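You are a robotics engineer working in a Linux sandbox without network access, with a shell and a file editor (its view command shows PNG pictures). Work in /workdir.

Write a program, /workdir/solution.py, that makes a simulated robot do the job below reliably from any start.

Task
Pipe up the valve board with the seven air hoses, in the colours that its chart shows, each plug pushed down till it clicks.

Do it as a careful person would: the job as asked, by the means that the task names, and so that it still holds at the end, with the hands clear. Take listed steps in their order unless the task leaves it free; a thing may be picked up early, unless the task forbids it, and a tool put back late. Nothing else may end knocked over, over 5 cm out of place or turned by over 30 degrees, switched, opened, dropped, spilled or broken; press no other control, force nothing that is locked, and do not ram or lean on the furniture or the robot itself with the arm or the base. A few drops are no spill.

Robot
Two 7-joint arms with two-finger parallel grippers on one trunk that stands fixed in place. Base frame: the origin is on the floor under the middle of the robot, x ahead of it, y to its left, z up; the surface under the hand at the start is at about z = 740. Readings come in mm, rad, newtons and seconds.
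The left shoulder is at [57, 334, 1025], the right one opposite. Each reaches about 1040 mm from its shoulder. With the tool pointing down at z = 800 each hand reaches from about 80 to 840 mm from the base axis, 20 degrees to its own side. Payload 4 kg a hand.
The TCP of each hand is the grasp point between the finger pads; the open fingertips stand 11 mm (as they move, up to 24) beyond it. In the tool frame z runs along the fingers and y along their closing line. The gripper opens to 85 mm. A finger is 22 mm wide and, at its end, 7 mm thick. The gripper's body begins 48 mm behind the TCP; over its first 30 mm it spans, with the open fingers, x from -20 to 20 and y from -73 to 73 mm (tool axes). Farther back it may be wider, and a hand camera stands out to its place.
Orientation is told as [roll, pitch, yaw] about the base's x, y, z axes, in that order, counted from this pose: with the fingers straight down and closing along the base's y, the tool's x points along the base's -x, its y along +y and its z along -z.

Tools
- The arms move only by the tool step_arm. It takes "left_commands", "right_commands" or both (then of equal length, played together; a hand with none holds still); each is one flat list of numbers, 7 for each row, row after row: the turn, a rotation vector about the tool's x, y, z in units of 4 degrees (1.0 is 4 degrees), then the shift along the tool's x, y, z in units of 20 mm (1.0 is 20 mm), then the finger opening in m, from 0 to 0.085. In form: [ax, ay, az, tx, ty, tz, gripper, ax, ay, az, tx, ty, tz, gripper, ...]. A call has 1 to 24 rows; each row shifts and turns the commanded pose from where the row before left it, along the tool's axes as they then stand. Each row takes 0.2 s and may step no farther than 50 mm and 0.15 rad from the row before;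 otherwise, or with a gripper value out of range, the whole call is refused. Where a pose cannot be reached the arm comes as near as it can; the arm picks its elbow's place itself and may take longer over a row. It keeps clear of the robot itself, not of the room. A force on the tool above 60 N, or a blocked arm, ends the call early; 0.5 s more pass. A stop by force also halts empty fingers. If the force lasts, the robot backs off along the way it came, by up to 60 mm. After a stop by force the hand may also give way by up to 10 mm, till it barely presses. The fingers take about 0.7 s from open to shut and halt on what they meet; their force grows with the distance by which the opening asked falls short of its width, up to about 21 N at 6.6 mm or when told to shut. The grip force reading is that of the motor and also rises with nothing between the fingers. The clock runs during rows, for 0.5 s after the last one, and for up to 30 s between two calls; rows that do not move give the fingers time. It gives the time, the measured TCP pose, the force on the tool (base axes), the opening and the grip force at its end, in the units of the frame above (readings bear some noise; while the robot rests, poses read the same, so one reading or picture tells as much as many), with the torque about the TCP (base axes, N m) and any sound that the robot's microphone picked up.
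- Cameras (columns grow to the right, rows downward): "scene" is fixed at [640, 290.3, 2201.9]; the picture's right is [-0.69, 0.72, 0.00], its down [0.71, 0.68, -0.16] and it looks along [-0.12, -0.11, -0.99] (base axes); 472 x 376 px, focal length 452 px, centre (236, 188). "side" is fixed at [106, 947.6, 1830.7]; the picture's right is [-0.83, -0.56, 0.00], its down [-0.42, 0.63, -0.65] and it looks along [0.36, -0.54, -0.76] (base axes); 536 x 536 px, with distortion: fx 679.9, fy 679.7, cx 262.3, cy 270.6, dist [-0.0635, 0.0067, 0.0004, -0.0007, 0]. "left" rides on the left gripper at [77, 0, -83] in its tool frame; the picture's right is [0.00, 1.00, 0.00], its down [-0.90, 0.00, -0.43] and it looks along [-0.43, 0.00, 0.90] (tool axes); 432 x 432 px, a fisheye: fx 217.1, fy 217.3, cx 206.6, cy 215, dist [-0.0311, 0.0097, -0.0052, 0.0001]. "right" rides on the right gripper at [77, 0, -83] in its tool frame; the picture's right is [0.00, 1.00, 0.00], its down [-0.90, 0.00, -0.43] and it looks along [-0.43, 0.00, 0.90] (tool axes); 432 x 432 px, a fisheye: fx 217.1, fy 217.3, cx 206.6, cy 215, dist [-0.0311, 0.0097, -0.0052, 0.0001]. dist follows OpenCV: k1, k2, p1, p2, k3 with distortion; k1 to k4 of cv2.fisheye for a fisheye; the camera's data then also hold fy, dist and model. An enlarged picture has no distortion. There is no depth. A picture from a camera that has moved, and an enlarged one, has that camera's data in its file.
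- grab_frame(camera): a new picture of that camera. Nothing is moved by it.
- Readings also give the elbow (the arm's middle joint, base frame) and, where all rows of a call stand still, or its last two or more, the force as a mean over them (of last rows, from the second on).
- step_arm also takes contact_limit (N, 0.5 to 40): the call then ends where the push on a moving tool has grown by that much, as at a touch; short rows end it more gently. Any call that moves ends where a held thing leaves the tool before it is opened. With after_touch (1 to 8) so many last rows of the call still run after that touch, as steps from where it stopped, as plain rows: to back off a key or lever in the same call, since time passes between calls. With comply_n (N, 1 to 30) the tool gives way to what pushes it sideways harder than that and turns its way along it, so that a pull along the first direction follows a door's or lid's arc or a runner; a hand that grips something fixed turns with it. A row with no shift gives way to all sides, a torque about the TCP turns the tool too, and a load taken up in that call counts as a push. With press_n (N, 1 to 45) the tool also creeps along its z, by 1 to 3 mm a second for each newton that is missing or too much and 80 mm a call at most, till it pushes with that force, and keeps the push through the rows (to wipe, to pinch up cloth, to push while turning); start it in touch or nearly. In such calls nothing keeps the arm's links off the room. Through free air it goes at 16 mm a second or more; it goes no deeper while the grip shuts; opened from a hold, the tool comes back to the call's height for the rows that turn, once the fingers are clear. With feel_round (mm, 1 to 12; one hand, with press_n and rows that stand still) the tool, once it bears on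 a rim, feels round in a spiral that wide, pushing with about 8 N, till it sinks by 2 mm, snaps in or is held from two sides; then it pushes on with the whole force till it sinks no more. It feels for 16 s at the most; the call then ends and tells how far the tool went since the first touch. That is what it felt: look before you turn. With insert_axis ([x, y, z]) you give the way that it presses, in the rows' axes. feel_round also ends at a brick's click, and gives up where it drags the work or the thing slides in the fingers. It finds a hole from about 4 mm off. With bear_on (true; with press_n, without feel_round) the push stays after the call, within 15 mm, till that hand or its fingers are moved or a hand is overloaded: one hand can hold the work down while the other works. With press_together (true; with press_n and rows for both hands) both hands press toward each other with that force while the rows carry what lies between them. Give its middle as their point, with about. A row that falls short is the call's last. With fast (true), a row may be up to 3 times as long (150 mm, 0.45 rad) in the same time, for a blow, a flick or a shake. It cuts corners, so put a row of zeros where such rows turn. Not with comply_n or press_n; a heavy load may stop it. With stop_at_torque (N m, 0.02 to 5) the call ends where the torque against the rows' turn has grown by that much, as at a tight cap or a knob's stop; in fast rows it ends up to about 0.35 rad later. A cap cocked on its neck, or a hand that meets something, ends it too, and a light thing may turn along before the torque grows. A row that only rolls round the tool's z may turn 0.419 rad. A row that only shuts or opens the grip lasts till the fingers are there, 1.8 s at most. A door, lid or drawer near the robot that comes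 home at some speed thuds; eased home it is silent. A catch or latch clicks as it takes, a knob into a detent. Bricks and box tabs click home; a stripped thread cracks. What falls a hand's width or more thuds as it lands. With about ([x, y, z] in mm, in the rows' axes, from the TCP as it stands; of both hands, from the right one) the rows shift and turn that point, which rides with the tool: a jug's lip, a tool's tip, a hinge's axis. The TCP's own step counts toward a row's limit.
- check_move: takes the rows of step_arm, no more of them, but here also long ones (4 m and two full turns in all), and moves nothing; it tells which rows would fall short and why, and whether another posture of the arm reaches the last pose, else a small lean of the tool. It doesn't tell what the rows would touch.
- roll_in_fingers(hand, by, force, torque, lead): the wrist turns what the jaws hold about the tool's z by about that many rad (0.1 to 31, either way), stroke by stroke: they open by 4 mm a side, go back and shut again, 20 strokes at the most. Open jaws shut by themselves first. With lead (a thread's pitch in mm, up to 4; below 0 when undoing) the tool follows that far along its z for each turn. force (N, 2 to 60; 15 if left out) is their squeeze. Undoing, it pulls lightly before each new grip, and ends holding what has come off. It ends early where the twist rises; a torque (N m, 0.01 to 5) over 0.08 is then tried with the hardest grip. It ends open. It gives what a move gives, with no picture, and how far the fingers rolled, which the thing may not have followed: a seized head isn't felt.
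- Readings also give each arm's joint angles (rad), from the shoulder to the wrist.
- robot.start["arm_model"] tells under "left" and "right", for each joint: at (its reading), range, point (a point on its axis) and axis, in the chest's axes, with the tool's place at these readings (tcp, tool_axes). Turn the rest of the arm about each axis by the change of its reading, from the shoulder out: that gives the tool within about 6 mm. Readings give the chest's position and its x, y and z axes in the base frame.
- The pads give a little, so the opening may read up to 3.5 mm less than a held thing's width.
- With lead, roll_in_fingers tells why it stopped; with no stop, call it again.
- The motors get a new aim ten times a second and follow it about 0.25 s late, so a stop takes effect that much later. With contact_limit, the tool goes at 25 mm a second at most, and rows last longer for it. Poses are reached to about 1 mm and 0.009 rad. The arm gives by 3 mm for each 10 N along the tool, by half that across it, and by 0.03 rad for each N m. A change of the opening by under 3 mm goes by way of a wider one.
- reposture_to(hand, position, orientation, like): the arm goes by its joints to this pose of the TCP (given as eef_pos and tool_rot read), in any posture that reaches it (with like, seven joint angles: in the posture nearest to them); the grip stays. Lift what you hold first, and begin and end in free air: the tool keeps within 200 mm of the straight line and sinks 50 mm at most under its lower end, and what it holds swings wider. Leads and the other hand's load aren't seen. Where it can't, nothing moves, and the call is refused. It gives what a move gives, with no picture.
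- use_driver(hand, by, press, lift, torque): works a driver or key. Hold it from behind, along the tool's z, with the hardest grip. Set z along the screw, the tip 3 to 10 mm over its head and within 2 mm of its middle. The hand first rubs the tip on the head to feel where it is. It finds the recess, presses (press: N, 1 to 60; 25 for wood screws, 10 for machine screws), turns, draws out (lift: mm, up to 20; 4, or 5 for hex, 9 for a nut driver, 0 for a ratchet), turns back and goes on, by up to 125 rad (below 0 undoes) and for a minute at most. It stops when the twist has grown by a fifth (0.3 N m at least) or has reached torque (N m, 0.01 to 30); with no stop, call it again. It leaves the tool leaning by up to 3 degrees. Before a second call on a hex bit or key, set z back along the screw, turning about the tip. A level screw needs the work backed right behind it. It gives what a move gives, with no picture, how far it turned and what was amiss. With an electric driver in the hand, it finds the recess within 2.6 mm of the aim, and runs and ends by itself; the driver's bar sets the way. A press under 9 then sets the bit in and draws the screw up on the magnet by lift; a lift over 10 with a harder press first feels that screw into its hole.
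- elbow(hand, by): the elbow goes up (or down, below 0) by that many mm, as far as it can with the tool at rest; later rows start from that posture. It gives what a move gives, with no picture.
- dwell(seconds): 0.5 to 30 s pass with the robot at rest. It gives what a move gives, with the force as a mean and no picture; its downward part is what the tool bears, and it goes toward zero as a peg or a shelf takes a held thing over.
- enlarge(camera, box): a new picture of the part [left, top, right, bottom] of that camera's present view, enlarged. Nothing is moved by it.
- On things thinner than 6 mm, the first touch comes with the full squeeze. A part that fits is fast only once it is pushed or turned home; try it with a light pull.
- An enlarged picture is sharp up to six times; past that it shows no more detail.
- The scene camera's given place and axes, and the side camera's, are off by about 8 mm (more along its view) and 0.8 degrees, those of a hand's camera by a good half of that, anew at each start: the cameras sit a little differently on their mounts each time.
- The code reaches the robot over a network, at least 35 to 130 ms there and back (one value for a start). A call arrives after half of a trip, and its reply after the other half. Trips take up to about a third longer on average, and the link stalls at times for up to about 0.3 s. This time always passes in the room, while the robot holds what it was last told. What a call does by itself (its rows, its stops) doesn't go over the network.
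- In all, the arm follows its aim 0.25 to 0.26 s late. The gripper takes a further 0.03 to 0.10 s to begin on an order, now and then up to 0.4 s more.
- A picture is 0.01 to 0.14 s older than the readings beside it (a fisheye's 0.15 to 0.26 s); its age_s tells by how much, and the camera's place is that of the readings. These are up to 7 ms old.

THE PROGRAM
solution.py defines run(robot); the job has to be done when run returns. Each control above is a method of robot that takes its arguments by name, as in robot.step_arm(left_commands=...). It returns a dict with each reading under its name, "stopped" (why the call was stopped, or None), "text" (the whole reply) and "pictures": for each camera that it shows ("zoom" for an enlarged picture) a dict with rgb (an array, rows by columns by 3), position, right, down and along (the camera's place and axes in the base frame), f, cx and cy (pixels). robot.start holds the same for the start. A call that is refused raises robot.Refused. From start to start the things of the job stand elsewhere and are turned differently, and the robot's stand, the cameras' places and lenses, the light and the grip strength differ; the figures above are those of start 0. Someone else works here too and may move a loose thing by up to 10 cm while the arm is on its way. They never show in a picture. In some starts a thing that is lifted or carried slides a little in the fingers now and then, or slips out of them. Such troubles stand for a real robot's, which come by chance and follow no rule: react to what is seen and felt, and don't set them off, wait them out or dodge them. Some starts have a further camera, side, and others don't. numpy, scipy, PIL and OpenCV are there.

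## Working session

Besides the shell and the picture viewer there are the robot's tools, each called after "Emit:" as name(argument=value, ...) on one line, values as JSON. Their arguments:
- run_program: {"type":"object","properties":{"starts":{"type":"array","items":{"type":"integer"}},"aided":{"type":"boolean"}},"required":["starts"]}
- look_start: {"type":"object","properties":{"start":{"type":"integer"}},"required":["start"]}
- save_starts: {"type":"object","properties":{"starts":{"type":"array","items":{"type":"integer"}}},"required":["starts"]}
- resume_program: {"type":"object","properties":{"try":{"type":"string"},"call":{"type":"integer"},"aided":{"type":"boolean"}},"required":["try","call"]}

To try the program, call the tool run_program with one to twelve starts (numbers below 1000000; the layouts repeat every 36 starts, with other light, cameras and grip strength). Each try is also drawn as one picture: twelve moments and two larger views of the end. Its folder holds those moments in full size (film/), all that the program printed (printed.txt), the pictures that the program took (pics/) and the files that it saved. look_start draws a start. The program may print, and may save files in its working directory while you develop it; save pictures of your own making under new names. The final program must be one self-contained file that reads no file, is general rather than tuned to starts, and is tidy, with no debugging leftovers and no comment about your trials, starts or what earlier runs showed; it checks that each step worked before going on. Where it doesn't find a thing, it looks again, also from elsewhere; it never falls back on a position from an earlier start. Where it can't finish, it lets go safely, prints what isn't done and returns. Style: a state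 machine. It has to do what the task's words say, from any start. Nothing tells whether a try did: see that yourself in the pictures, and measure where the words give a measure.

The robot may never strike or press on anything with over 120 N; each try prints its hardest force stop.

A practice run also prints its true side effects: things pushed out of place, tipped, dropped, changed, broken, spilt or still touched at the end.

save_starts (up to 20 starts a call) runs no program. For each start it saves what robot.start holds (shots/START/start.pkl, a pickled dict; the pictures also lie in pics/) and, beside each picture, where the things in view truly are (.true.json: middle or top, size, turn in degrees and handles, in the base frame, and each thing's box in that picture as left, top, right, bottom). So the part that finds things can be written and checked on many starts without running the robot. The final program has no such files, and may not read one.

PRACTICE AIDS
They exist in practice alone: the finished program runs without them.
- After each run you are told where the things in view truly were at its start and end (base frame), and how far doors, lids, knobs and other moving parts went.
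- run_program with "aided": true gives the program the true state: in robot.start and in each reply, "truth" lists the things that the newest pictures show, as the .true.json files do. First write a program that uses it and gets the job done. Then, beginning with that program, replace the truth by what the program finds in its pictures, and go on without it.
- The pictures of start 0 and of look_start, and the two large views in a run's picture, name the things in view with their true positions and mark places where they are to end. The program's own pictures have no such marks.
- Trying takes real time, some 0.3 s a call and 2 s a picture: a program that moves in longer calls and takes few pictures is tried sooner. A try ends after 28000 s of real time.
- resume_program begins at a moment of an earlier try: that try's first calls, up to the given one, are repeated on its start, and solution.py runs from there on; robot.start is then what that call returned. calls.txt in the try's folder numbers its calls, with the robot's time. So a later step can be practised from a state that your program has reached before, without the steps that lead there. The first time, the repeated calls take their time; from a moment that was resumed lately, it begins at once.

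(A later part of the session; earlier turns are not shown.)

View /workdir/v/m.png

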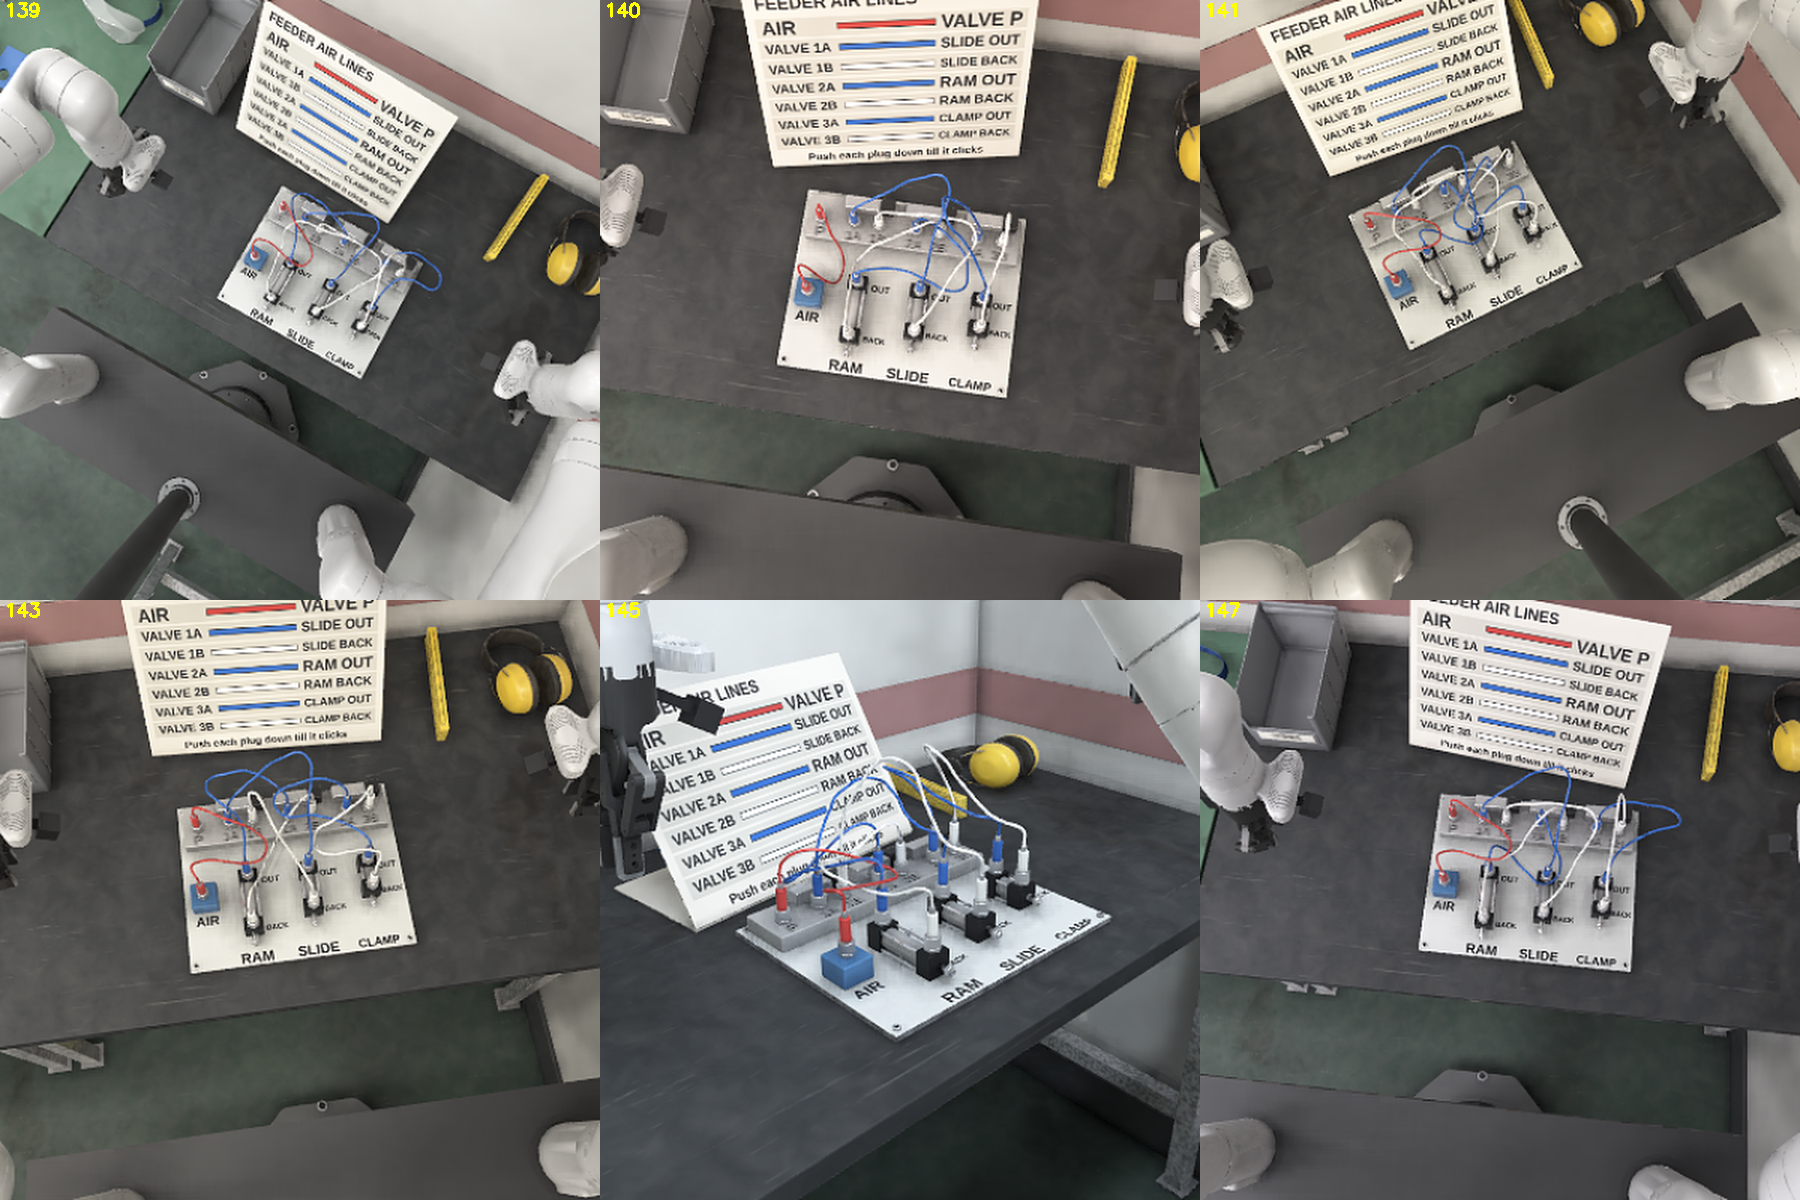

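Emit:
run_program(starts=[148,149,150,151,152,153,154,155,156,157,158,159])

```text
start 148: the program ran to its end; ended at 1203 s after 772 calls; force stops 0; side effects: none; picture: runs/062_start148/film.png
truly, at the start (base frame, mm): red air hose middle [400.0, 327.0, 743.0]; red hose plug middle [339.0, 232.0, 746.0], turned 157.0 degrees; red hose plug middle [376.0, 216.0, 746.0], turned -22.0 degrees; blue air hose middle [482.0, 368.0, 743.0]; blue hose plug middle [454.0, 258.0, 746.0], turned 176.0 degrees; blue hose plug middle [494.0, 255.0, 746.0], turned -3.0 degrees; blue air hose middle [523.0, -380.0, 743.0]; blue hose plug middle [483.0, -273.0, 746.0], turned -170.0 degrees; blue hose plug middle [522.0, -266.0, 746.0], turned 11.0 degrees; blue air hose middle [615.0, 307.0, 745.0]; blue hose plug middle [663.0, 205.0, 746.0], turned -148.0 degrees; blue hose plug middle [695.0, 226.0, 746.0], turned -144.0 degrees; white air hose middle [357.0, -416.0, 743.0]; white hose plug middle [354.0, -302.0, 746.0], turned 171.0 degrees; white hose plug middle [393.0, -308.0, 746.0], turned 171.0 degrees; white air hose middle [548.0, 314.0, 744.0]
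truly, at the end (base frame, mm): red air hose middle [536.0, 67.0, 841.0]; red hose plug middle [480.0, 115.0, 808.0], turned 89.0 degrees; red hose plug middle [604.0, 115.0, 800.0], turned 166.0 degrees; blue air hose middle [602.0, -41.0, 846.0]; blue hose plug middle [604.0, 60.0, 800.0], turned 80.0 degrees; blue hose plug middle [505.0, -60.0, 810.0], turned 80.0 degrees; blue air hose middle [543.0, -101.0, 845.0]; blue hose plug middle [505.0, -160.0, 810.0], turned 95.0 degrees; blue hose plug middle [604.0, -140.0, 800.0], turned 12.0 degrees; blue air hose middle [531.0, -28.0, 822.0]; blue hose plug middle [505.0, 40.0, 810.0], turned 88.0 degrees; blue hose plug middle [604.0, -40.0, 800.0], turned 162.0 degrees; white air hose middle [537.0, -125.0, 849.0]; white hose plug middle [459.0, -160.0, 810.0], turned 98.0 degrees; white hose plug middle [604.0, -180.0, 799.0], turned 12.0 degrees; white air hose middle [547.0, -72.0, 845.0]
All fourteen plugs have clicked into their ports.

start 149: the program ran to its end; ended at 1245 s after 809 calls; force stops 0; side effects: none; picture: runs/062_start149/film.png
truly, at the start (base frame, mm): red air hose middle [327.0, 366.0, 743.0]; red hose plug middle [337.0, 253.0, 746.0], turned -165.0 degrees; red hose plug middle [376.0, 264.0, 746.0], turned 16.0 degrees; blue air hose middle [476.0, 378.0, 745.0]; blue hose plug middle [445.0, 267.0, 746.0], turned -8.0 degrees; blue hose plug middle [484.0, 266.0, 746.0], turned -6.0 degrees; blue air hose middle [479.0, -336.0, 743.0]; blue hose plug middle [467.0, -223.0, 746.0], turned 176.0 degrees; blue hose plug middle [507.0, -226.0, 746.0], turned -4.0 degrees; blue air hose middle [617.0, 404.0, 743.0]; blue hose plug middle [603.0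, 291.0, 746.0], turned -177.0 degrees; blue hose plug middle [643.0, 294.0, 746.0], turned 4.0 degrees; white air hose middle [394.0, -335.0, 743.0]; white hose plug middle [386.0, -221.0, 746.0], turned 174.0 degrees; white hose plug middle [425.0, -225.0, 746.0], turned 174.0 degrees; white air hose middle [527.0, 403.0, 744.0]
truly, at the end (base frame, mm): red air hose middle [534.0, 127.0, 852.0]; red hose plug middle [480.0, 165.0, 808.0], turned 113.0 degrees; red hose plug middle [604.0, 165.0, 800.0], turned 167.0 degrees; blue air hose middle [531.0, -8.0, 831.0]; blue hose plug middle [604.0, 10.0, 800.0], turned 95.0 degrees; blue hose plug middle [505.0, 90.0, 810.0], turned 54.0 degrees; blue air hose middle [542.0, -51.0, 841.0]; blue hose plug middle [505.0, -110.0, 810.0], turned 97.0 degrees; blue hose plug middle [604.0, -90.0, 800.0], turned 14.0 degrees; blue air hose middle [572.0, 23.0, 831.0]; blue hose plug middle [505.0, -9.0, 810.0], turned 113.0 degrees; blue hose plug middle [604.0, 111.0, 800.0], turned 166.0 degrees; white air hose middle [523.0, -93.0, 844.0]; white hose plug middle [460.0, -110.0, 810.0], turned 86.0 degrees; white hose plug middle [604.0, -130.0, 800.0], turned 14.0 degrees; white air hose middle [536.0, 1.0, 819.0]
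All fourteen plugs have clicked into their ports.

start 150: the program ran to its end; ended at 1201 s after 770 calls; force stops 0; side effects: none; picture: runs/062_start150/film.png
truly, at the start (base frame, mm): red air hose middle [496.0, 464.0, 743.0]; red hose plug middle [470.0, 354.0, 746.0], turned 176.0 degrees; red hose plug middle [510.0, 352.0, 746.0], turned -3.0 degrees; blue air hose middle [577.0, 407.0, 743.0]; blue hose plug middle [555.0, 296.0, 746.0], turned 179.0 degrees; blue hose plug middle [595.0, 295.0, 746.0], turned 0.0 degrees; blue air hose middle [651.0, -332.0, 743.0]; blue hose plug middle [601.0, -230.0, 746.0], turned -164.0 degrees; blue hose plug middle [639.0, -219.0, 746.0], turned 16.0 degrees; blue air hose middle [793.0, 424.0, 743.0]; blue hose plug middle [744.0, 322.0, 746.0], turned 162.0 degrees; blue hose plug middle [783.0, 311.0, 746.0], turned -17.0 degrees; white air hose middle [464.0, -316.0, 743.0]; white hose plug middle [458.0, -202.0, 746.0], turned 172.0 degrees; white hose plug middle [498.0, -208.0, 746.0], turned 172.0 degrees; white air hose middle [636.0, 463.0, 743.0]
truly, at the end (base frame, mm): red air hose middle [636.0, 170.0, 841.0]; red hose plug middle [580.0, 215.0, 808.0], turned 107.0 degrees; red hose plug middle [704.0, 215.0, 800.0], turned 175.0 degrees; blue air hose middle [697.0, 143.0, 838.0]; blue hose plug middle [704.0, 61.0, 800.0], turned 97.0 degrees; blue hose plug middle [605.0, 140.0, 810.0], turned 73.0 degrees; blue air hose middle [675.0, -22.0, 903.0]; blue hose plug middle [704.0, -39.0, 800.0], turned 83.0 degrees; blue hose plug middle [605.0, -60.0, 810.0], turned 101.0 degrees; blue air hose middle [701.0, 64.0, 865.0]; blue hose plug middle [704.0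, 160.0, 800.0], turned 86.0 degrees; blue hose plug middle [604.0, 40.0, 810.0], turned 88.0 degrees; white air hose middle [638.0, 127.0, 845.0]; white hose plug middle [704.0, 20.0, 800.0], turned 83.0 degrees; white hose plug middle [520.0, 140.0, 810.0], turned 117.0 degrees; white air hose middle [648.0, 29.0, 865.0]
All fourteen plugs have clicked into their ports.

start 151: the program ran to its end; ended at 1470 s after 1029 calls; force stops 0; side effects: none; picture: runs/062_start151/film.png
truly, at the start (base frame, mm): red air hose middle [308.0, 390.0, 743.0]; red hose plug middle [333.0, 280.0, 746.0], turned -157.0 degrees; red hose plug middle [370.0, 295.0, 746.0], turned -157.0 degrees; blue air hose middle [505.0, 421.0, 745.0]; blue hose plug middle [450.0, 323.0, 746.0], turned -23.0 degrees; blue hose plug middle [479.0, 311.0, 746.0], turned -20.0 degrees; blue air hose middle [533.0, -282.0, 743.0]; blue hose plug middle [483.0, -180.0, 746.0], turned -164.0 degrees; blue hose plug middle [521.0, -169.0, 746.0], turned 16.0 degrees; blue air hose middle [623.0, 460.0, 743.0]; blue hose plug middle [605.0, 348.0, 746.0], turned -180.0 degrees; blue hose plug middle [645.0, 349.0, 746.0], turned 1.0 degrees; white air hose middle [348.0, -307.0, 743.0]; white hose plug middle [344.0, -193.0, 746.0], turned 171.0 degrees; white hose plug middle [384.0, -199.0, 746.0], turned 171.0 degrees; white air hose middle [526.0, 451.0, 745.0]
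truly, at the end (base frame, mm): red air hose middle [535.0, 174.0, 840.0]; red hose plug middle [480.0, 215.0, 808.0], turned 109.0 degrees; red hose plug middle [603.0, 215.0, 800.0], turned 164.0 degrees; blue air hose middle [603.0, 134.0, 843.0]; blue hose plug middle [604.0, 60.0, 800.0], turned 88.0 degrees; blue hose plug middle [505.0, 140.0, 810.0], turned 54.0 degrees; blue air hose middle [541.0, 2.0, 846.0]; blue hose plug middle [504.0, -60.0, 810.0], turned 118.0 degrees; blue hose plug middle [604.0, -40.0, 800.0], turned 14.0 degrees; blue air hose middle [602.0, 62.0, 854.0]; blue hose plug middle [604.0, 160.0, 800.0], turned 80.0 degrees; blue hose plug middle [504.0, 40.0, 810.0], turned 88.0 degrees; white air hose middle [544.0, -22.0, 848.0]; white hose plug middle [460.0, -60.0, 810.0], turned 95.0 degrees; white hose plug middle [604.0, -80.0, 800.0], turned 11.0 degrees; white air hose middle [554.0, 36.0, 844.0]
Trouble in pick: the plug is not where it lay
All fourteen plugs have clicked into their ports.

start 152: the program ran to its end; ended at 1278 s after 847 calls; force stops 0; side effects: none; picture: runs/062_start152/film.png
truly, at the start (base frame, mm): red air hose middle [388.0, 331.0, 743.0]; red hose plug middle [351.0, 224.0, 746.0], turned 170.0 degrees; red hose plug middle [390.0, 218.0, 746.0], turned -8.0 degrees; blue air hose middle [469.0, 324.0, 743.0]; blue hose plug middle [454.0, 211.0, 746.0], turned -178.0 degrees; blue hose plug middle [494.0, 213.0, 746.0], turned 3.0 degrees; blue air hose middle [527.0, -388.0, 743.0]; blue hose plug middle [497.0, -278.0, 746.0], turned -175.0 degrees; blue hose plug middle [537.0, -275.0, 746.0], turned 5.0 degrees; blue air hose middle [637.0, 332.0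, 743.0]; blue hose plug middle [608.0, 222.0, 746.0], turned 175.0 degrees; blue hose plug middle [648.0, 219.0, 746.0], turned -4.0 degrees; white air hose middle [388.0, -398.0, 743.0]; white hose plug middle [364.0, -286.0, 746.0], turned -178.0 degrees; white hose plug middle [404.0, -285.0, 746.0], turned -178.0 degrees; white air hose middle [568.0, 305.0, 743.0]
truly, at the end (base frame, mm): red air hose middle [536.0, 66.0, 840.0]; red hose plug middle [480.0, 115.0, 808.0], turned 82.0 degrees; red hose plug middle [604.0, 116.0, 800.0], turned 163.0 degrees; blue air hose middle [530.0, -28.0, 821.0]; blue hose plug middle [505.0, 40.0, 810.0], turned 72.0 degrees; blue hose plug middle [604.0, -40.0, 800.0], turned 165.0 degrees; blue air hose middle [540.0, -103.0, 837.0]; blue hose plug middle [505.0, -160.0, 810.0], turned 97.0 degrees; blue hose plug middle [604.0, -140.0, 800.0], turned 13.0 degrees; blue air hose middle [600.0, -42.0, 840.0]; blue hose plug middle [604.0, 60.0, 800.0], turned 77.0 degrees; blue hose plug middle [505.0, -60.0, 810.0], turned 79.0 degrees; white air hose middle [531.0, -128.0, 839.0]; white hose plug middle [460.0, -160.0, 810.0], turned 96.0 degrees; white hose plug middle [604.0, -180.0, 800.0], turned 14.0 degrees; white air hose middle [522.0, -53.0, 845.0]
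All fourteen plugs have clicked into their ports.

start 153: the program ran to its end; ended at 1166 s after 772 calls; force stops 0; side effects: none; picture: runs/062_start153/film.png
truly, at the start (base frame, mm): red air hose middle [487.0, 497.0, 744.0]; red hose plug middle [463.0, 385.0, 746.0], turned 178.0 degrees; red hose plug middle [505.0, 385.0, 746.0], turned -176.0 degrees; blue air hose middle [408.0, 410.0, 743.0]; blue hose plug middle [413.0, 297.0, 746.0], turned -168.0 degrees; blue hose plug middle [452.0, 306.0, 746.0], turned 13.0 degrees; blue air hose middle [525.0, -311.0, 743.0]; blue hose plug middle [482.0, -206.0, 746.0], turned -168.0 degrees; blue hose plug middle [521.0, -197.0, 746.0], turned 125.0 degrees; blue air hose middle [604.0, 448.0, 743.0]; blue hose plug middle [635.0, 339.0, 746.0], turned -155.0 degrees; blue hose plug middle [671.0, 356.0, 746.0], turned 26.0 degrees; white air hose middle [366.0, -277.0, 743.0]; white hose plug middle [368.0, -164.0, 746.0], turned 168.0 degrees; white hose plug middle [408.0, -172.0, 746.0], turned 168.0 degrees; white air hose middle [527.0, 426.0, 743.0]
truly, at the end (base frame, mm): red air hose middle [560.0, 185.0, 899.0]; red hose plug middle [604.0, 215.0, 800.0], turned 80.0 degrees; red hose plug middle [480.0, 215.0, 808.0], turned 85.0 degrees; blue air hose middle [531.0, 70.0, 823.0]; blue hose plug middle [505.0, 140.0, 810.0], turned 77.0 degrees; blue hose plug middle [604.0, 60.0, 800.0], turned 166.0 degrees; blue air hose middle [548.0, 0.0, 860.0]; blue hose plug middle [504.0, -60.0, 810.0], turned 88.0 degrees; blue hose plug middle [604.0, -40.0, 800.0], turned 12.0 degrees; blue air hose middle [600.0, 69.0, 873.0]; blue hose plug middle [604.0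, 160.0, 800.0], turned 94.0 degrees; blue hose plug middle [504.0, 40.0, 810.0], turned 84.0 degrees; white air hose middle [527.0, -39.0, 860.0]; white hose plug middle [460.0, -60.0, 810.0], turned 88.0 degrees; white hose plug middle [604.0, -80.0, 800.0], turned 14.0 degrees; white air hose middle [550.0, 26.0, 851.0]
All fourteen plugs have clicked into their ports.

start 154: the program ran to its end; ended at 1257 s after 777 calls; force stops 0; side effects: none; picture: runs/062_start154/film.png
truly, at the start (base frame, mm): red air hose middle [392.0, 351.0, 743.0]; red hose plug middle [392.0, 238.0, 746.0], turned -170.0 degrees; red hose plug middle [432.0, 245.0, 746.0], turned 11.0 degrees; blue air hose middle [499.0, 311.0, 743.0]; blue hose plug middle [484.0, 199.0, 746.0], turned -178.0 degrees; blue hose plug middle [524.0, 201.0, 746.0], turned 3.0 degrees; blue air hose middle [591.0, -430.0, 743.0]; blue hose plug middle [542.0, -328.0, 746.0], turned -165.0 degrees; blue hose plug middle [580.0, -317.0, 746.0], turned 16.0 degrees; blue air hose middle [744.0, 331.0, 743.0]; blue hose plug middle [727.0, 218.0, 746.0], turned -179.0 degrees; blue hose plug middle [767.0, 219.0, 746.0], turned 2.0 degrees; white air hose middle [402.0, -396.0, 743.0]; white hose plug middle [371.0, -287.0, 746.0], turned -175.0 degrees; white hose plug middle [411.0, -283.0, 746.0], turned -175.0 degrees; white air hose middle [627.0, 345.0, 743.0]
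truly, at the end (base frame, mm): red air hose middle [586.0, 67.0, 842.0]; red hose plug middle [530.0, 115.0, 808.0], turned 86.0 degrees; red hose plug middle [654.0, 115.0, 800.0], turned 164.0 degrees; blue air hose middle [647.0, 43.0, 842.0]; blue hose plug middle [654.0, -40.0, 800.0], turned 101.0 degrees; blue hose plug middle [555.0, 40.0, 810.0], turned 57.0 degrees; blue air hose middle [600.0, -108.0, 820.0]; blue air hose middle [653.0, -39.0, 847.0]; blue hose plug middle [654.0, 60.0, 800.0], turned 78.0 degrees; blue hose plug middle [555.0, -60.0, 810.0], turned 92.0 degrees; white air hose middle [587.0, -131.0, 826.0]; white hose plug middle [509.0, -160.0, 810.0], turned 83.0 degrees; white hose plug middle [654.0, -180.0, 800.0], turned 16.0 degrees; white air hose middle [580.0, -47.0, 816.0]; white hose plug middle [489.0, -60.0, 810.0], turned 77.0 degrees; white hose plug middle [654.0, 20.0, 800.0], turned 164.0 degrees
All fourteen plugs have clicked into their ports.

start 155: the program ran to its end; ended at 1272 s after 785 calls; force stops 0; side effects: none; picture: runs/062_start155/film.png
truly, at the start (base frame, mm): red air hose middle [417.0, 432.0, 743.0]; red hose plug middle [418.0, 319.0, 746.0], turned -170.0 degrees; red hose plug middle [457.0, 326.0, 746.0], turned 11.0 degrees; blue air hose middle [533.0, 410.0, 743.0]; blue hose plug middle [528.0, 297.0, 746.0], turned -173.0 degrees; blue hose plug middle [568.0, 302.0, 746.0], turned 8.0 degrees; blue air hose middle [592.0, -289.0, 743.0]; blue hose plug middle [601.0, -175.0, 746.0], turned 165.0 degrees; blue hose plug middle [639.0, -185.0, 746.0], turned -14.0 degrees; blue air hose middle [751.0, 411.0, 743.0]; blue hose plug middle [704.0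, 307.0, 746.0], turned 165.0 degrees; blue hose plug middle [743.0, 298.0, 746.0], turned -14.0 degrees; white air hose middle [487.0, -327.0, 743.0]; white hose plug middle [495.0, -214.0, 746.0], turned 166.0 degrees; white hose plug middle [534.0, -224.0, 746.0], turned 166.0 degrees; white air hose middle [681.0, 417.0, 743.0]
truly, at the end (base frame, mm): red air hose middle [635.0, 173.0, 841.0]; red hose plug middle [580.0, 216.0, 808.0], turned 115.0 degrees; red hose plug middle [703.0, 215.0, 800.0], turned 175.0 degrees; blue air hose middle [696.0, 139.0, 827.0]; blue hose plug middle [704.0, 60.0, 800.0], turned 95.0 degrees; blue hose plug middle [605.0, 140.0, 810.0], turned 69.0 degrees; blue air hose middle [643.0, 1.0, 846.0]; blue hose plug middle [605.0, -59.0, 810.0], turned 98.0 degrees; blue hose plug middle [704.0, -40.0, 800.0], turned -6.0 degrees; blue air hose middle [703.0, 64.0, 856.0]; blue hose plug middle [704.0, 161.0, 800.0], turned 95.0 degrees; blue hose plug middle [605.0, 40.0, 810.0], turned 91.0 degrees; white air hose middle [635.0, 116.0, 845.0]; white hose plug middle [519.0, 140.0, 810.0], turned 113.0 degrees; white hose plug middle [704.0, 20.0, 800.0], turned -7.0 degrees; white air hose middle [620.0, 52.0, 840.0]
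All fourteen plugs have clicked into their ports.

start 156: the program ran to its end; ended at 1250 s after 799 calls; force stops 0; side effects: none; picture: runs/062_start156/film.png
truly, at the start (base frame, mm): red air hose middle [390.0, 260.0, 743.0]; red hose plug middle [385.0, 146.0, 746.0], turned -173.0 degrees; red hose plug middle [425.0, 152.0, 746.0], turned 8.0 degrees; blue air hose middle [525.0, 266.0, 743.0]; blue hose plug middle [478.0, 162.0, 746.0], turned 165.0 degrees; blue hose plug middle [517.0, 152.0, 746.0], turned -14.0 degrees; blue air hose middle [513.0, -443.0, 743.0]; blue hose plug middle [546.0, -331.0, 746.0], turned 153.0 degrees; blue hose plug middle [579.0, -354.0, 746.0], turned 159.0 degrees; blue air hose middle [690.0, 277.0, 743.0]; blue hose plug middle [656.0, 168.0, 746.0], turned 173.0 degrees; blue hose plug middle [696.0, 163.0, 746.0], turned -7.0 degrees; white air hose middle [440.0, -482.0, 743.0]; white hose plug middle [460.0, -370.0, 746.0], turned 159.0 degrees; white hose plug middle [498.0, -383.0, 746.0], turned 159.0 degrees; white air hose middle [618.0, 274.0, 743.0]
truly, at the end (base frame, mm): red air hose middle [609.0, 31.0, 895.0]; red hose plug middle [654.0, 65.0, 800.0], turned 84.0 degrees; red hose plug middle [529.0, 65.0, 808.0], turned 77.0 degrees; blue air hose middle [649.0, -94.0, 842.0]; blue hose plug middle [654.0, 10.0, 800.0], turned 76.0 degrees; blue hose plug middle [554.0, -110.0, 810.0], turned 78.0 degrees; blue air hose middle [590.0, -153.0, 838.0]; blue hose plug middle [555.0, -210.0, 810.0], turned 93.0 degrees; blue hose plug middle [654.0, -190.0, 800.0], turned 12.0 degrees; blue air hose middle [579.0, -78.0, 821.0]; blue hose plug middle [554.0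, -10.0, 810.0], turned 81.0 degrees; blue hose plug middle [654.0, -90.0, 800.0], turned 175.0 degrees; white air hose middle [570.0, -204.0, 830.0]; white hose plug middle [510.0, -210.0, 810.0], turned 57.0 degrees; white hose plug middle [654.0, -230.0, 800.0], turned 19.0 degrees; white air hose middle [577.0, -102.0, 848.0]
Trouble in pick: a hand was stopped on its way: stopped in row 9 (left hand): the held thing left the tool; the commanded pose is now the measured one
All fourteen plugs have clicked into their ports.

start 157: the program ran to its end; ended at 1243 s after 783 calls; force stops 0; side effects: none; picture: runs/062_start157/film.png
truly, at the start (base frame, mm): red air hose middle [461.0, 444.0, 743.0]; red hose plug middle [420.0, 338.0, 746.0], turned 169.0 degrees; red hose plug middle [460.0, 330.0, 746.0], turned -10.0 degrees; blue air hose middle [527.0, 450.0, 743.0]; blue hose plug middle [500.0, 340.0, 746.0], turned 176.0 degrees; blue hose plug middle [540.0, 337.0, 746.0], turned -3.0 degrees; blue air hose middle [441.0, -293.0, 744.0]; blue hose plug middle [476.0, -185.0, 746.0], turned 150.0 degrees; blue hose plug middle [518.0, -206.0, 746.0], turned 149.0 degrees; blue air hose middle [650.0, 424.0, 744.0]; blue hose plug middle [667.0, 315.0, 746.0], turned 18.0 degrees; blue hose plug middle [703.0, 320.0, 746.0], turned 20.0 degrees; white air hose middle [418.0, -316.0, 744.0]; white hose plug middle [387.0, -200.0, 746.0], turned -168.0 degrees; white hose plug middle [420.0, -210.0, 747.0], turned -155.0 degrees; white air hose middle [595.0, 420.0, 743.0]
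truly, at the end (base frame, mm): red air hose middle [586.0, 168.0, 842.0]; red hose plug middle [530.0, 215.0, 808.0], turned 89.0 degrees; red hose plug middle [653.0, 215.0, 800.0], turned 164.0 degrees; blue air hose middle [623.0, 69.0, 829.0]; blue hose plug middle [555.0, 40.0, 810.0], turned 90.0 degrees; blue hose plug middle [654.0, 160.0, 800.0], turned 165.0 degrees; blue air hose middle [618.0, 6.0, 852.0]; blue hose plug middle [555.0, -60.0, 809.0], turned -135.0 degrees; blue hose plug middle [654.0, -40.0, 800.0], turned -74.0 degrees; blue air hose middle [648.0, 145.0, 842.0]; blue hose plug middle [654.0, 60.0, 800.0], turned 103.0 degrees; blue hose plug middle [555.0, 140.0, 810.0], turned 64.0 degrees; white air hose middle [590.0, 108.0, 836.0]; white hose plug middle [470.0, 140.0, 810.0], turned 95.0 degrees; white hose plug middle [654.0, 20.0, 800.0], turned 14.0 degrees; white air hose middle [570.0, 52.0, 827.0]
Trouble in pick: the plug is not where it lay
All fourteen plugs have clicked into their ports.

start 158: the program ran to its end; ended at 1279 s after 796 calls; force stops 0; side effects: none; picture: runs/062_start158/film.png
truly, at the start (base frame, mm): red air hose middle [475.0, 428.0, 743.0]; red hose plug middle [404.0, 341.0, 746.0], turned -25.0 degrees; red hose plug middle [444.0, 317.0, 746.0], turned 151.0 degrees; blue air hose middle [507.0, 471.0, 744.0]; blue hose plug middle [498.0, 358.0, 747.0], turned -9.0 degrees; blue hose plug middle [549.0, 362.0, 746.0], turned 12.0 degrees; blue air hose middle [564.0, -276.0, 743.0]; blue hose plug middle [550.0, -162.0, 746.0], turned 176.0 degrees; blue hose plug middle [590.0, -165.0, 746.0], turned -3.0 degrees; blue air hose middle [664.0, 453.0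, 743.0]; blue hose plug middle [667.0, 340.0, 746.0], turned -169.0 degrees; blue hose plug middle [706.0, 348.0, 746.0], turned 12.0 degrees; white air hose middle [501.0, -324.0, 743.0]; white hose plug middle [452.0, -221.0, 746.0], turned -165.0 degrees; white hose plug middle [490.0, -211.0, 746.0], turned -165.0 degrees; white air hose middle [586.0, 459.0, 743.0]
truly, at the end (base frame, mm): red air hose middle [584.0, 168.0, 840.0]; red hose plug middle [529.0, 215.0, 808.0], turned 94.0 degrees; red hose plug middle [654.0, 215.0, 800.0], turned 165.0 degrees; blue air hose middle [578.0, 76.0, 818.0]; blue hose plug middle [554.0, 140.0, 810.0], turned 74.0 degrees; blue hose plug middle [654.0, 61.0, 800.0], turned 164.0 degrees; blue air hose middle [591.0, -1.0, 841.0]; blue hose plug middle [554.0, -59.0, 810.0], turned 98.0 degrees; blue hose plug middle [654.0, -40.0, 800.0], turned 12.0 degrees; blue air hose middle [650.0, 60.0, 845.0]; blue hose plug middle [654.0, 160.0, 800.0], turned 85.0 degrees; blue hose plug middle [554.0, 40.0, 810.0], turned 78.0 degrees; white air hose middle [582.0, 90.0, 841.0]; white hose plug middle [470.0, 140.0, 810.0], turned 112.0 degrees; white hose plug middle [654.0, 20.0, 800.0], turned 5.0 degrees; white air hose middle [582.0, 48.0, 831.0]
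All fourteen plugs have clicked into their ports.

start 159: the program ran to its end; ended at 1209 s after 795 calls; force stops 0; side effects: none; picture: runs/062_start159/film.png
truly, at the start (base frame, mm): red air hose middle [514.0, 395.0, 745.0]; red hose plug middle [452.0, 300.0, 747.0], turned 169.0 degrees; red hose plug middle [495.0, 281.0, 747.0], turned 172.0 degrees; blue air hose middle [512.0, 375.0, 744.0]; blue hose plug middle [536.0, 250.0, 746.0], turned -164.0 degrees; blue hose plug middle [577.0, 296.0, 746.0], turned -160.0 degrees; blue air hose middle [565.0, -332.0, 743.0]; blue hose plug middle [573.0, -218.0, 746.0], turned 165.0 degrees; blue hose plug middle [612.0, -228.0, 746.0], turned -14.0 degrees; blue air hose middle [700.0, 358.0, 743.0]; blue hose plug middle [705.0, 245.0, 746.0], turned -168.0 degrees; blue hose plug middle [744.0, 254.0, 746.0], turned 13.0 degrees; white air hose middle [453.0, -330.0, 743.0]; white hose plug middle [430.0, -218.0, 746.0], turned -179.0 degrees; white hose plug middle [470.0, -218.0, 746.0], turned -179.0 degrees; white air hose middle [618.0, 396.0, 743.0]
truly, at the end (base frame, mm): red air hose middle [654.0, 210.0, 889.0]; red hose plug middle [579.0, 165.0, 808.0], turned -94.0 degrees; red hose plug middle [704.0, 165.0, 800.0], turned -60.0 degrees; blue air hose middle [677.0, 21.0, 832.0]; blue hose plug middle [606.0, -10.0, 810.0], turned 106.0 degrees; blue hose plug middle [704.0, 110.0, 800.0], turned 169.0 degrees; blue air hose middle [649.0, -58.0, 823.0]; blue hose plug middle [604.0, -110.0, 810.0], turned 91.0 degrees; blue hose plug middle [704.0, -90.0, 800.0], turned 0.0 degrees; blue air hose middle [697.0, 91.0, 838.0]; blue hose plug middle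 [704.0, 10.0, 800.0], turned 108.0 degrees; blue hose plug middle [605.0, 90.0, 810.0], turned 69.0 degrees; white air hose middle [642.0, -74.0, 837.0]; white hose plug middle [560.0, -110.0, 810.0], turned 85.0 degrees; white hose plug middle [704.0, -129.0, 800.0], turned 5.0 degrees; white air hose middle [643.0, -25.0, 836.0]
All fourteen plugs have clicked into their ports.
```

```bash
cd /workdir && cmp solution.py old/final_061.py && echo same && cat > dev/ends3.py <<'E'
import sys,glob,numpy as np,cv2
D=sorted(glob.glob('/workdir/runs/%s_*'%sys.argv[1])); T=[]
for d in D:
    im=cv2.imread(sorted(glob.glob(d+'/film/*.png'))[-1])[40:380, 150:490]
    t=cv2.resize(im,(600,600),interpolation=cv2.INTER_LANCZOS4); cv2.putText(t,d.split('start')[-1],(4,18),0,0.7,(0,255,255),2); T.append(t)
while len(T)%6: T.append(0*T[0])
for k in range(0,len(T),6): cv2.imwrite('/workdir/v/e%d.png'%(k//6),np.vstack([np.hstack(T[k:k+3]),np.hstack(T[k+3:k+6])]))
E
./py dev/ends3.py 062; cat runs/062_*/printed.txt | sort | uniq -c
```

```text
same
     12 All fourteen plugs have clicked into their ports.
      1 Trouble in pick: a hand was stopped on its way: stopped in row 9 (left hand): the held thing left the tool; the commanded pose is now the measured one
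      2 Trouble in pick: the plug is not where it lay
```

View /workdir/v/e0.png

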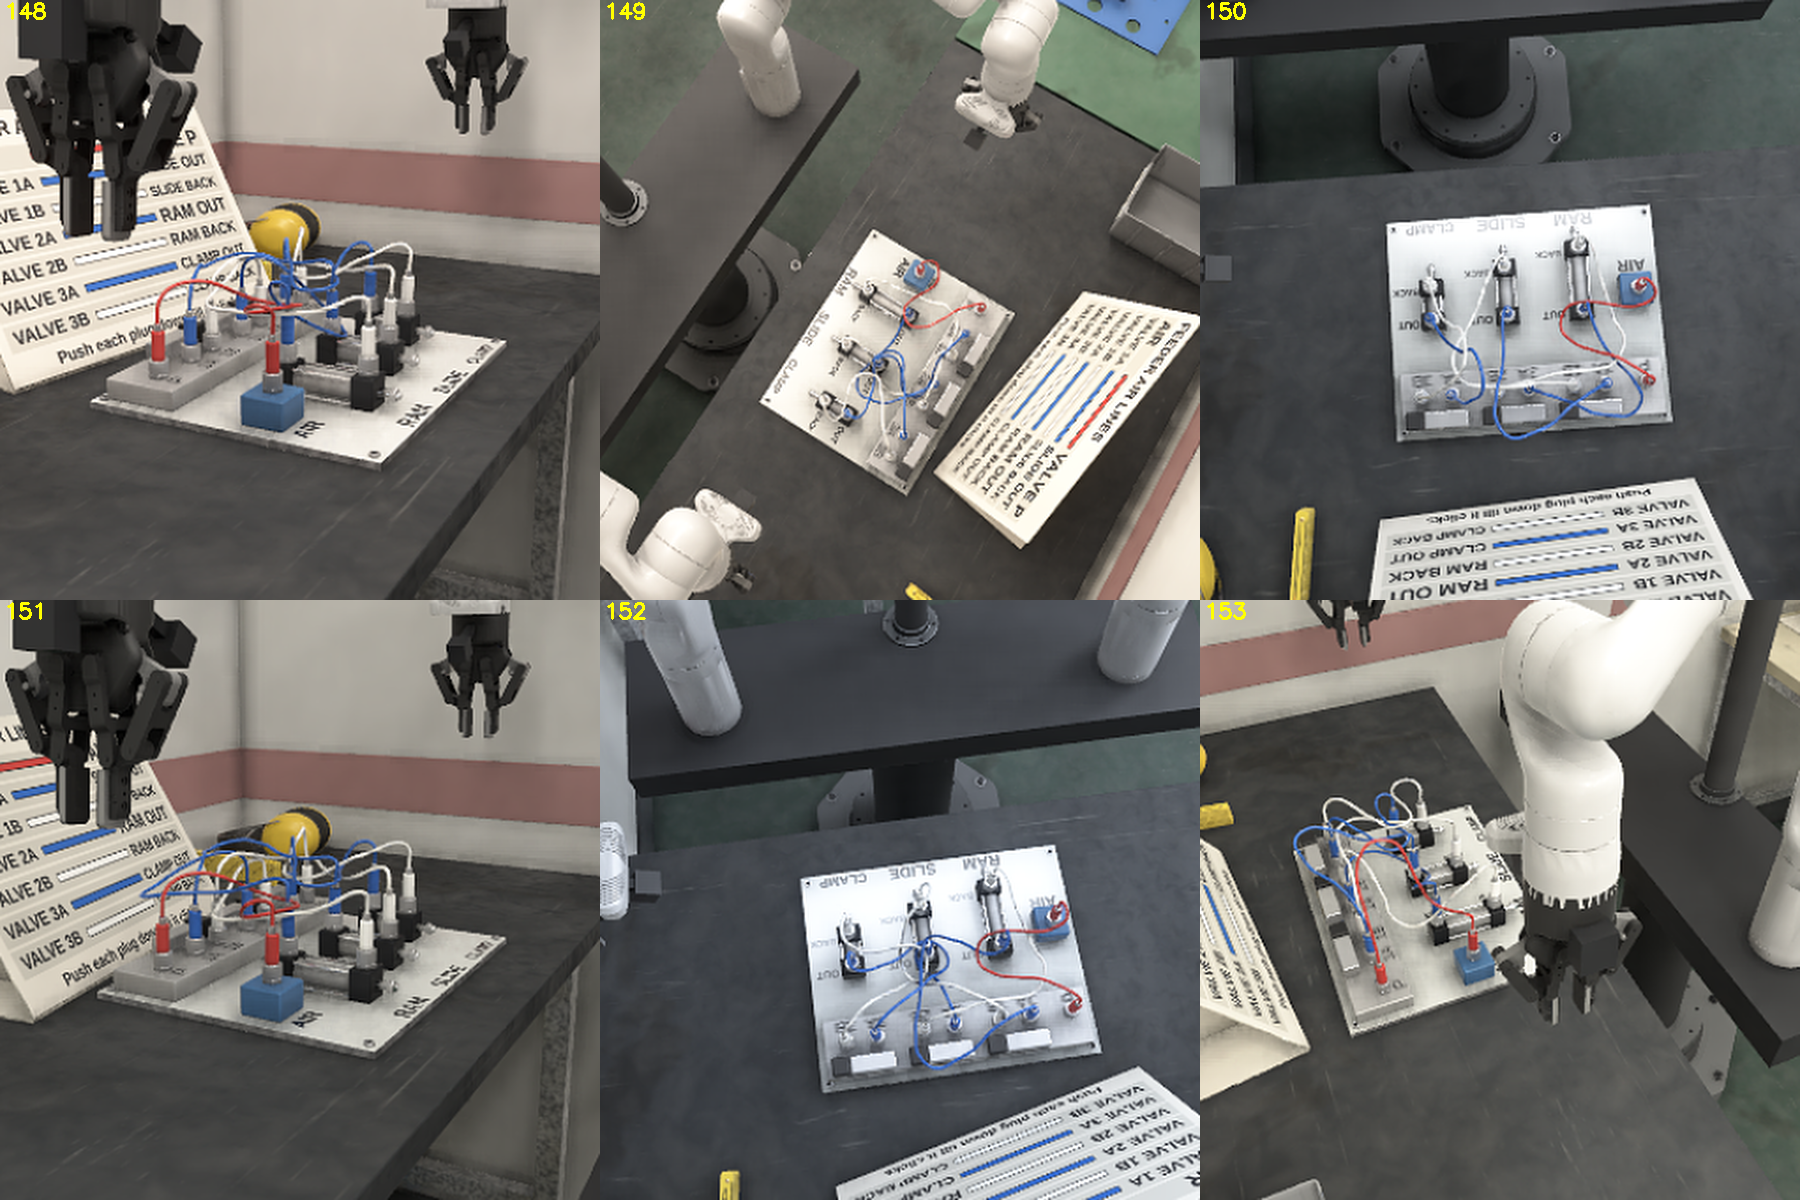

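View /workdir/v/e1.png

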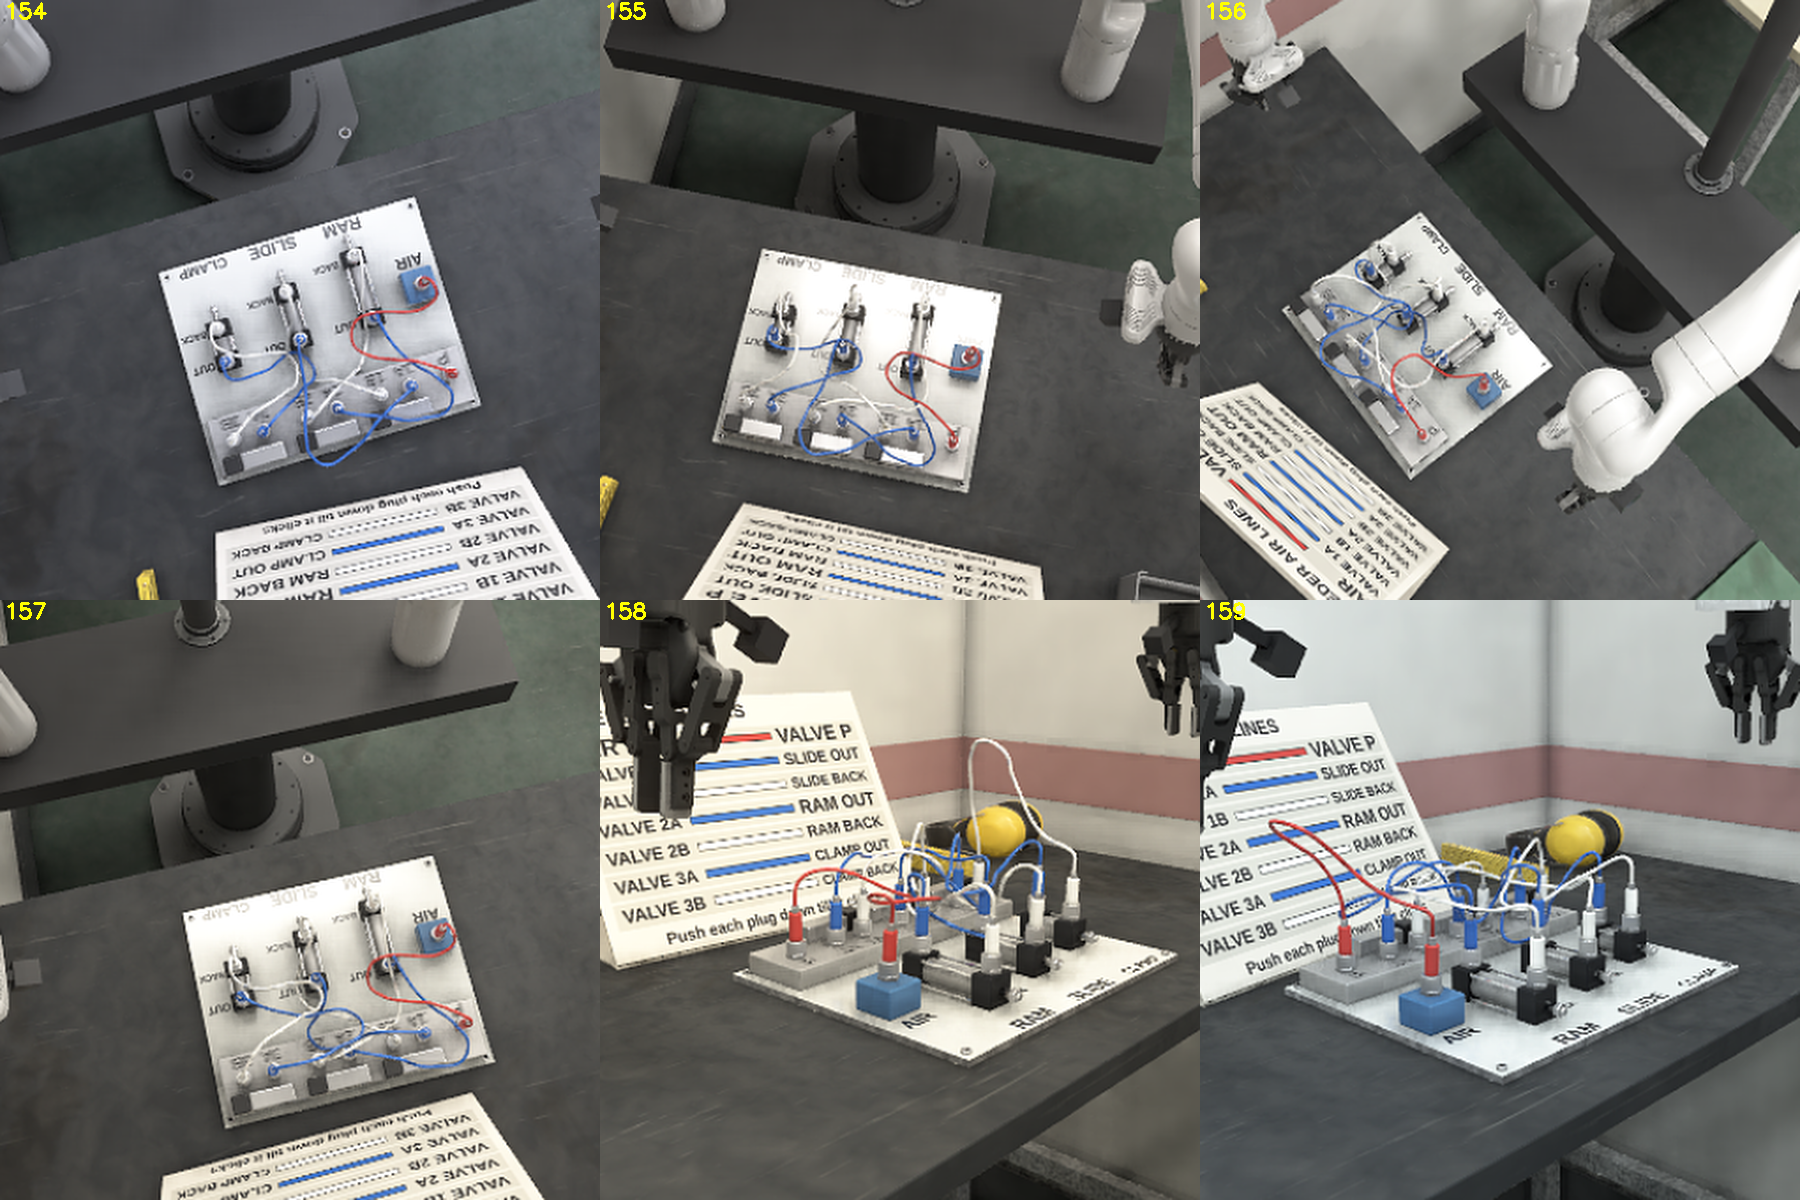

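```bash
cd /workdir && grep -nE "open\(|pickle|truth|\.json|imread|imwrite|np\.load|import " solution.py; echo ---; grep -niE "\b(trial|tried|tries|earlier|debug|todo|start [0-9]+|run [0-9]+)\b" solution.py; echo ---; grep -nE "#" solution.py | cut -c1-170
```

```text
3:import copy
4:import itertools
6:import cv2
7:import numpy as np
8:from scipy.optimize import least_squares
9:from scipy.spatial.transform import Rotation
---
278:    """How much each pixel of an enlarged view differs from an earlier view from about the same place."""
---
17:# The chart, in the order of work: each line's valve port, its other port, its hose's colour, and the hand for the valve.
22:# The board: x and y from port 2A (x toward the chart), z as in the base frame.
35:WRIST_ROOM = 85.0  # what the wrist's middle keeps from the wall
36:WRIST = 310.0  # from the TCP back to the wrist
38:REACH = 726.0  # the longest way from shoulder to wrist
40:# The hand camera in the tool frame: its place and its right, down and along axes as columns.
337:# The edges of a plug that is seen from behind or aside. Rims: station and radius. Sides: two stations and a radius.
340:LIGHTER_BEHIND = np.array([0, 0, 1, 0, 0, 1] + [0] * 8)  # the edges whose side toward the hose is the lighter one
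341:WHOLE_PLUG = np.array([0.6, 1.5, 0.7, 0.7, 0.7, 1.5] + [0.35] * 8)  # the edges' weights in a look between the fingers
342:PLUG_FRONT = np.array([1.0, 1.5, 0, 0, 0, 0, 1.0, 1.0, 0.7, 0.7, 0, 0, 0, 0])  # and in a look past one of them
424:# A plug, along its axis from the front of its coloured body (its nose).
637:        self.weave = []  # where along the line it crosses another hose, whether it is the lower one there, and that hose
760:SETBACKS = (Trouble, ValueError, cv2.error)  # a picture that cannot be worked out counts as a step that did not work
820:        self.heard = ""  # since the last move began
821:        self.popped = False  # whether a plug was ever heard to come out of its port
1002:# Ways to hold a plug, as its place in the tool frame.
1004:BY_BODY = Plug(None, (14, 0, FINGER_END - 6), (1, 0, 0))  # from above, to lift it off the table
1005:SLANTED = Plug(None, (8.1, 0, FINGER_END + 9.2), (0.5, 0, 0.866))  # in the air, to push it in
1006:TRAVEL_Z = 985.0  # an empty hand on its way over the board
1007:HANGING_Z = 1270.0  # a hand from which a hose hangs clear of the board
1008:CROSSING_Z = 970.0  # a plug's nose on its way over the hoses that are plugged in
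1010:# The station is where a plug hangs to be taken. Its nose and the hands' yaws there, for the left hand at the valve:
1013:HOISTED = 55.0  # how much higher the plug hangs while the other hand notes what lies behind the station
1014:HOLDING_PITCH = 55.0  # of a hand that holds a plug by its body, so that the hose leaves it downward without a kink
1016:# The hand in the tool frame: the corners of its half-open fingertips, and balls as x, y, z and radius.
1023:# What stands about, as boxes in the board's frame: the valves, the air block and cylinders, the bin, the tools, the wall.
1211:        self.line = None  # the line of the chart that is in work
1212:        self.held = {}  # for each hand that holds a plug: where the plug is in its tool frame
1213:        self.fit = []  # the hands whose grasp is fit for pushing in, the upper one first
1214:        self.hand = self.hose = self.plug = self.view = None  # what the next state works with
1215:        self.yaws = {}  # for each hand: its yaw while it carries a plug upright
1216:        self.missed = []  # places where a lying plug was not got
1217:        self.shunned = {}  # for a port: the yaws at which a plug did not go in
1218:        self.failed = None  # the state that did not work last
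1230:    # What is done and what is held
1289:    # Poses and moves
1335:    # Looking for hoses
1397:    # States
```

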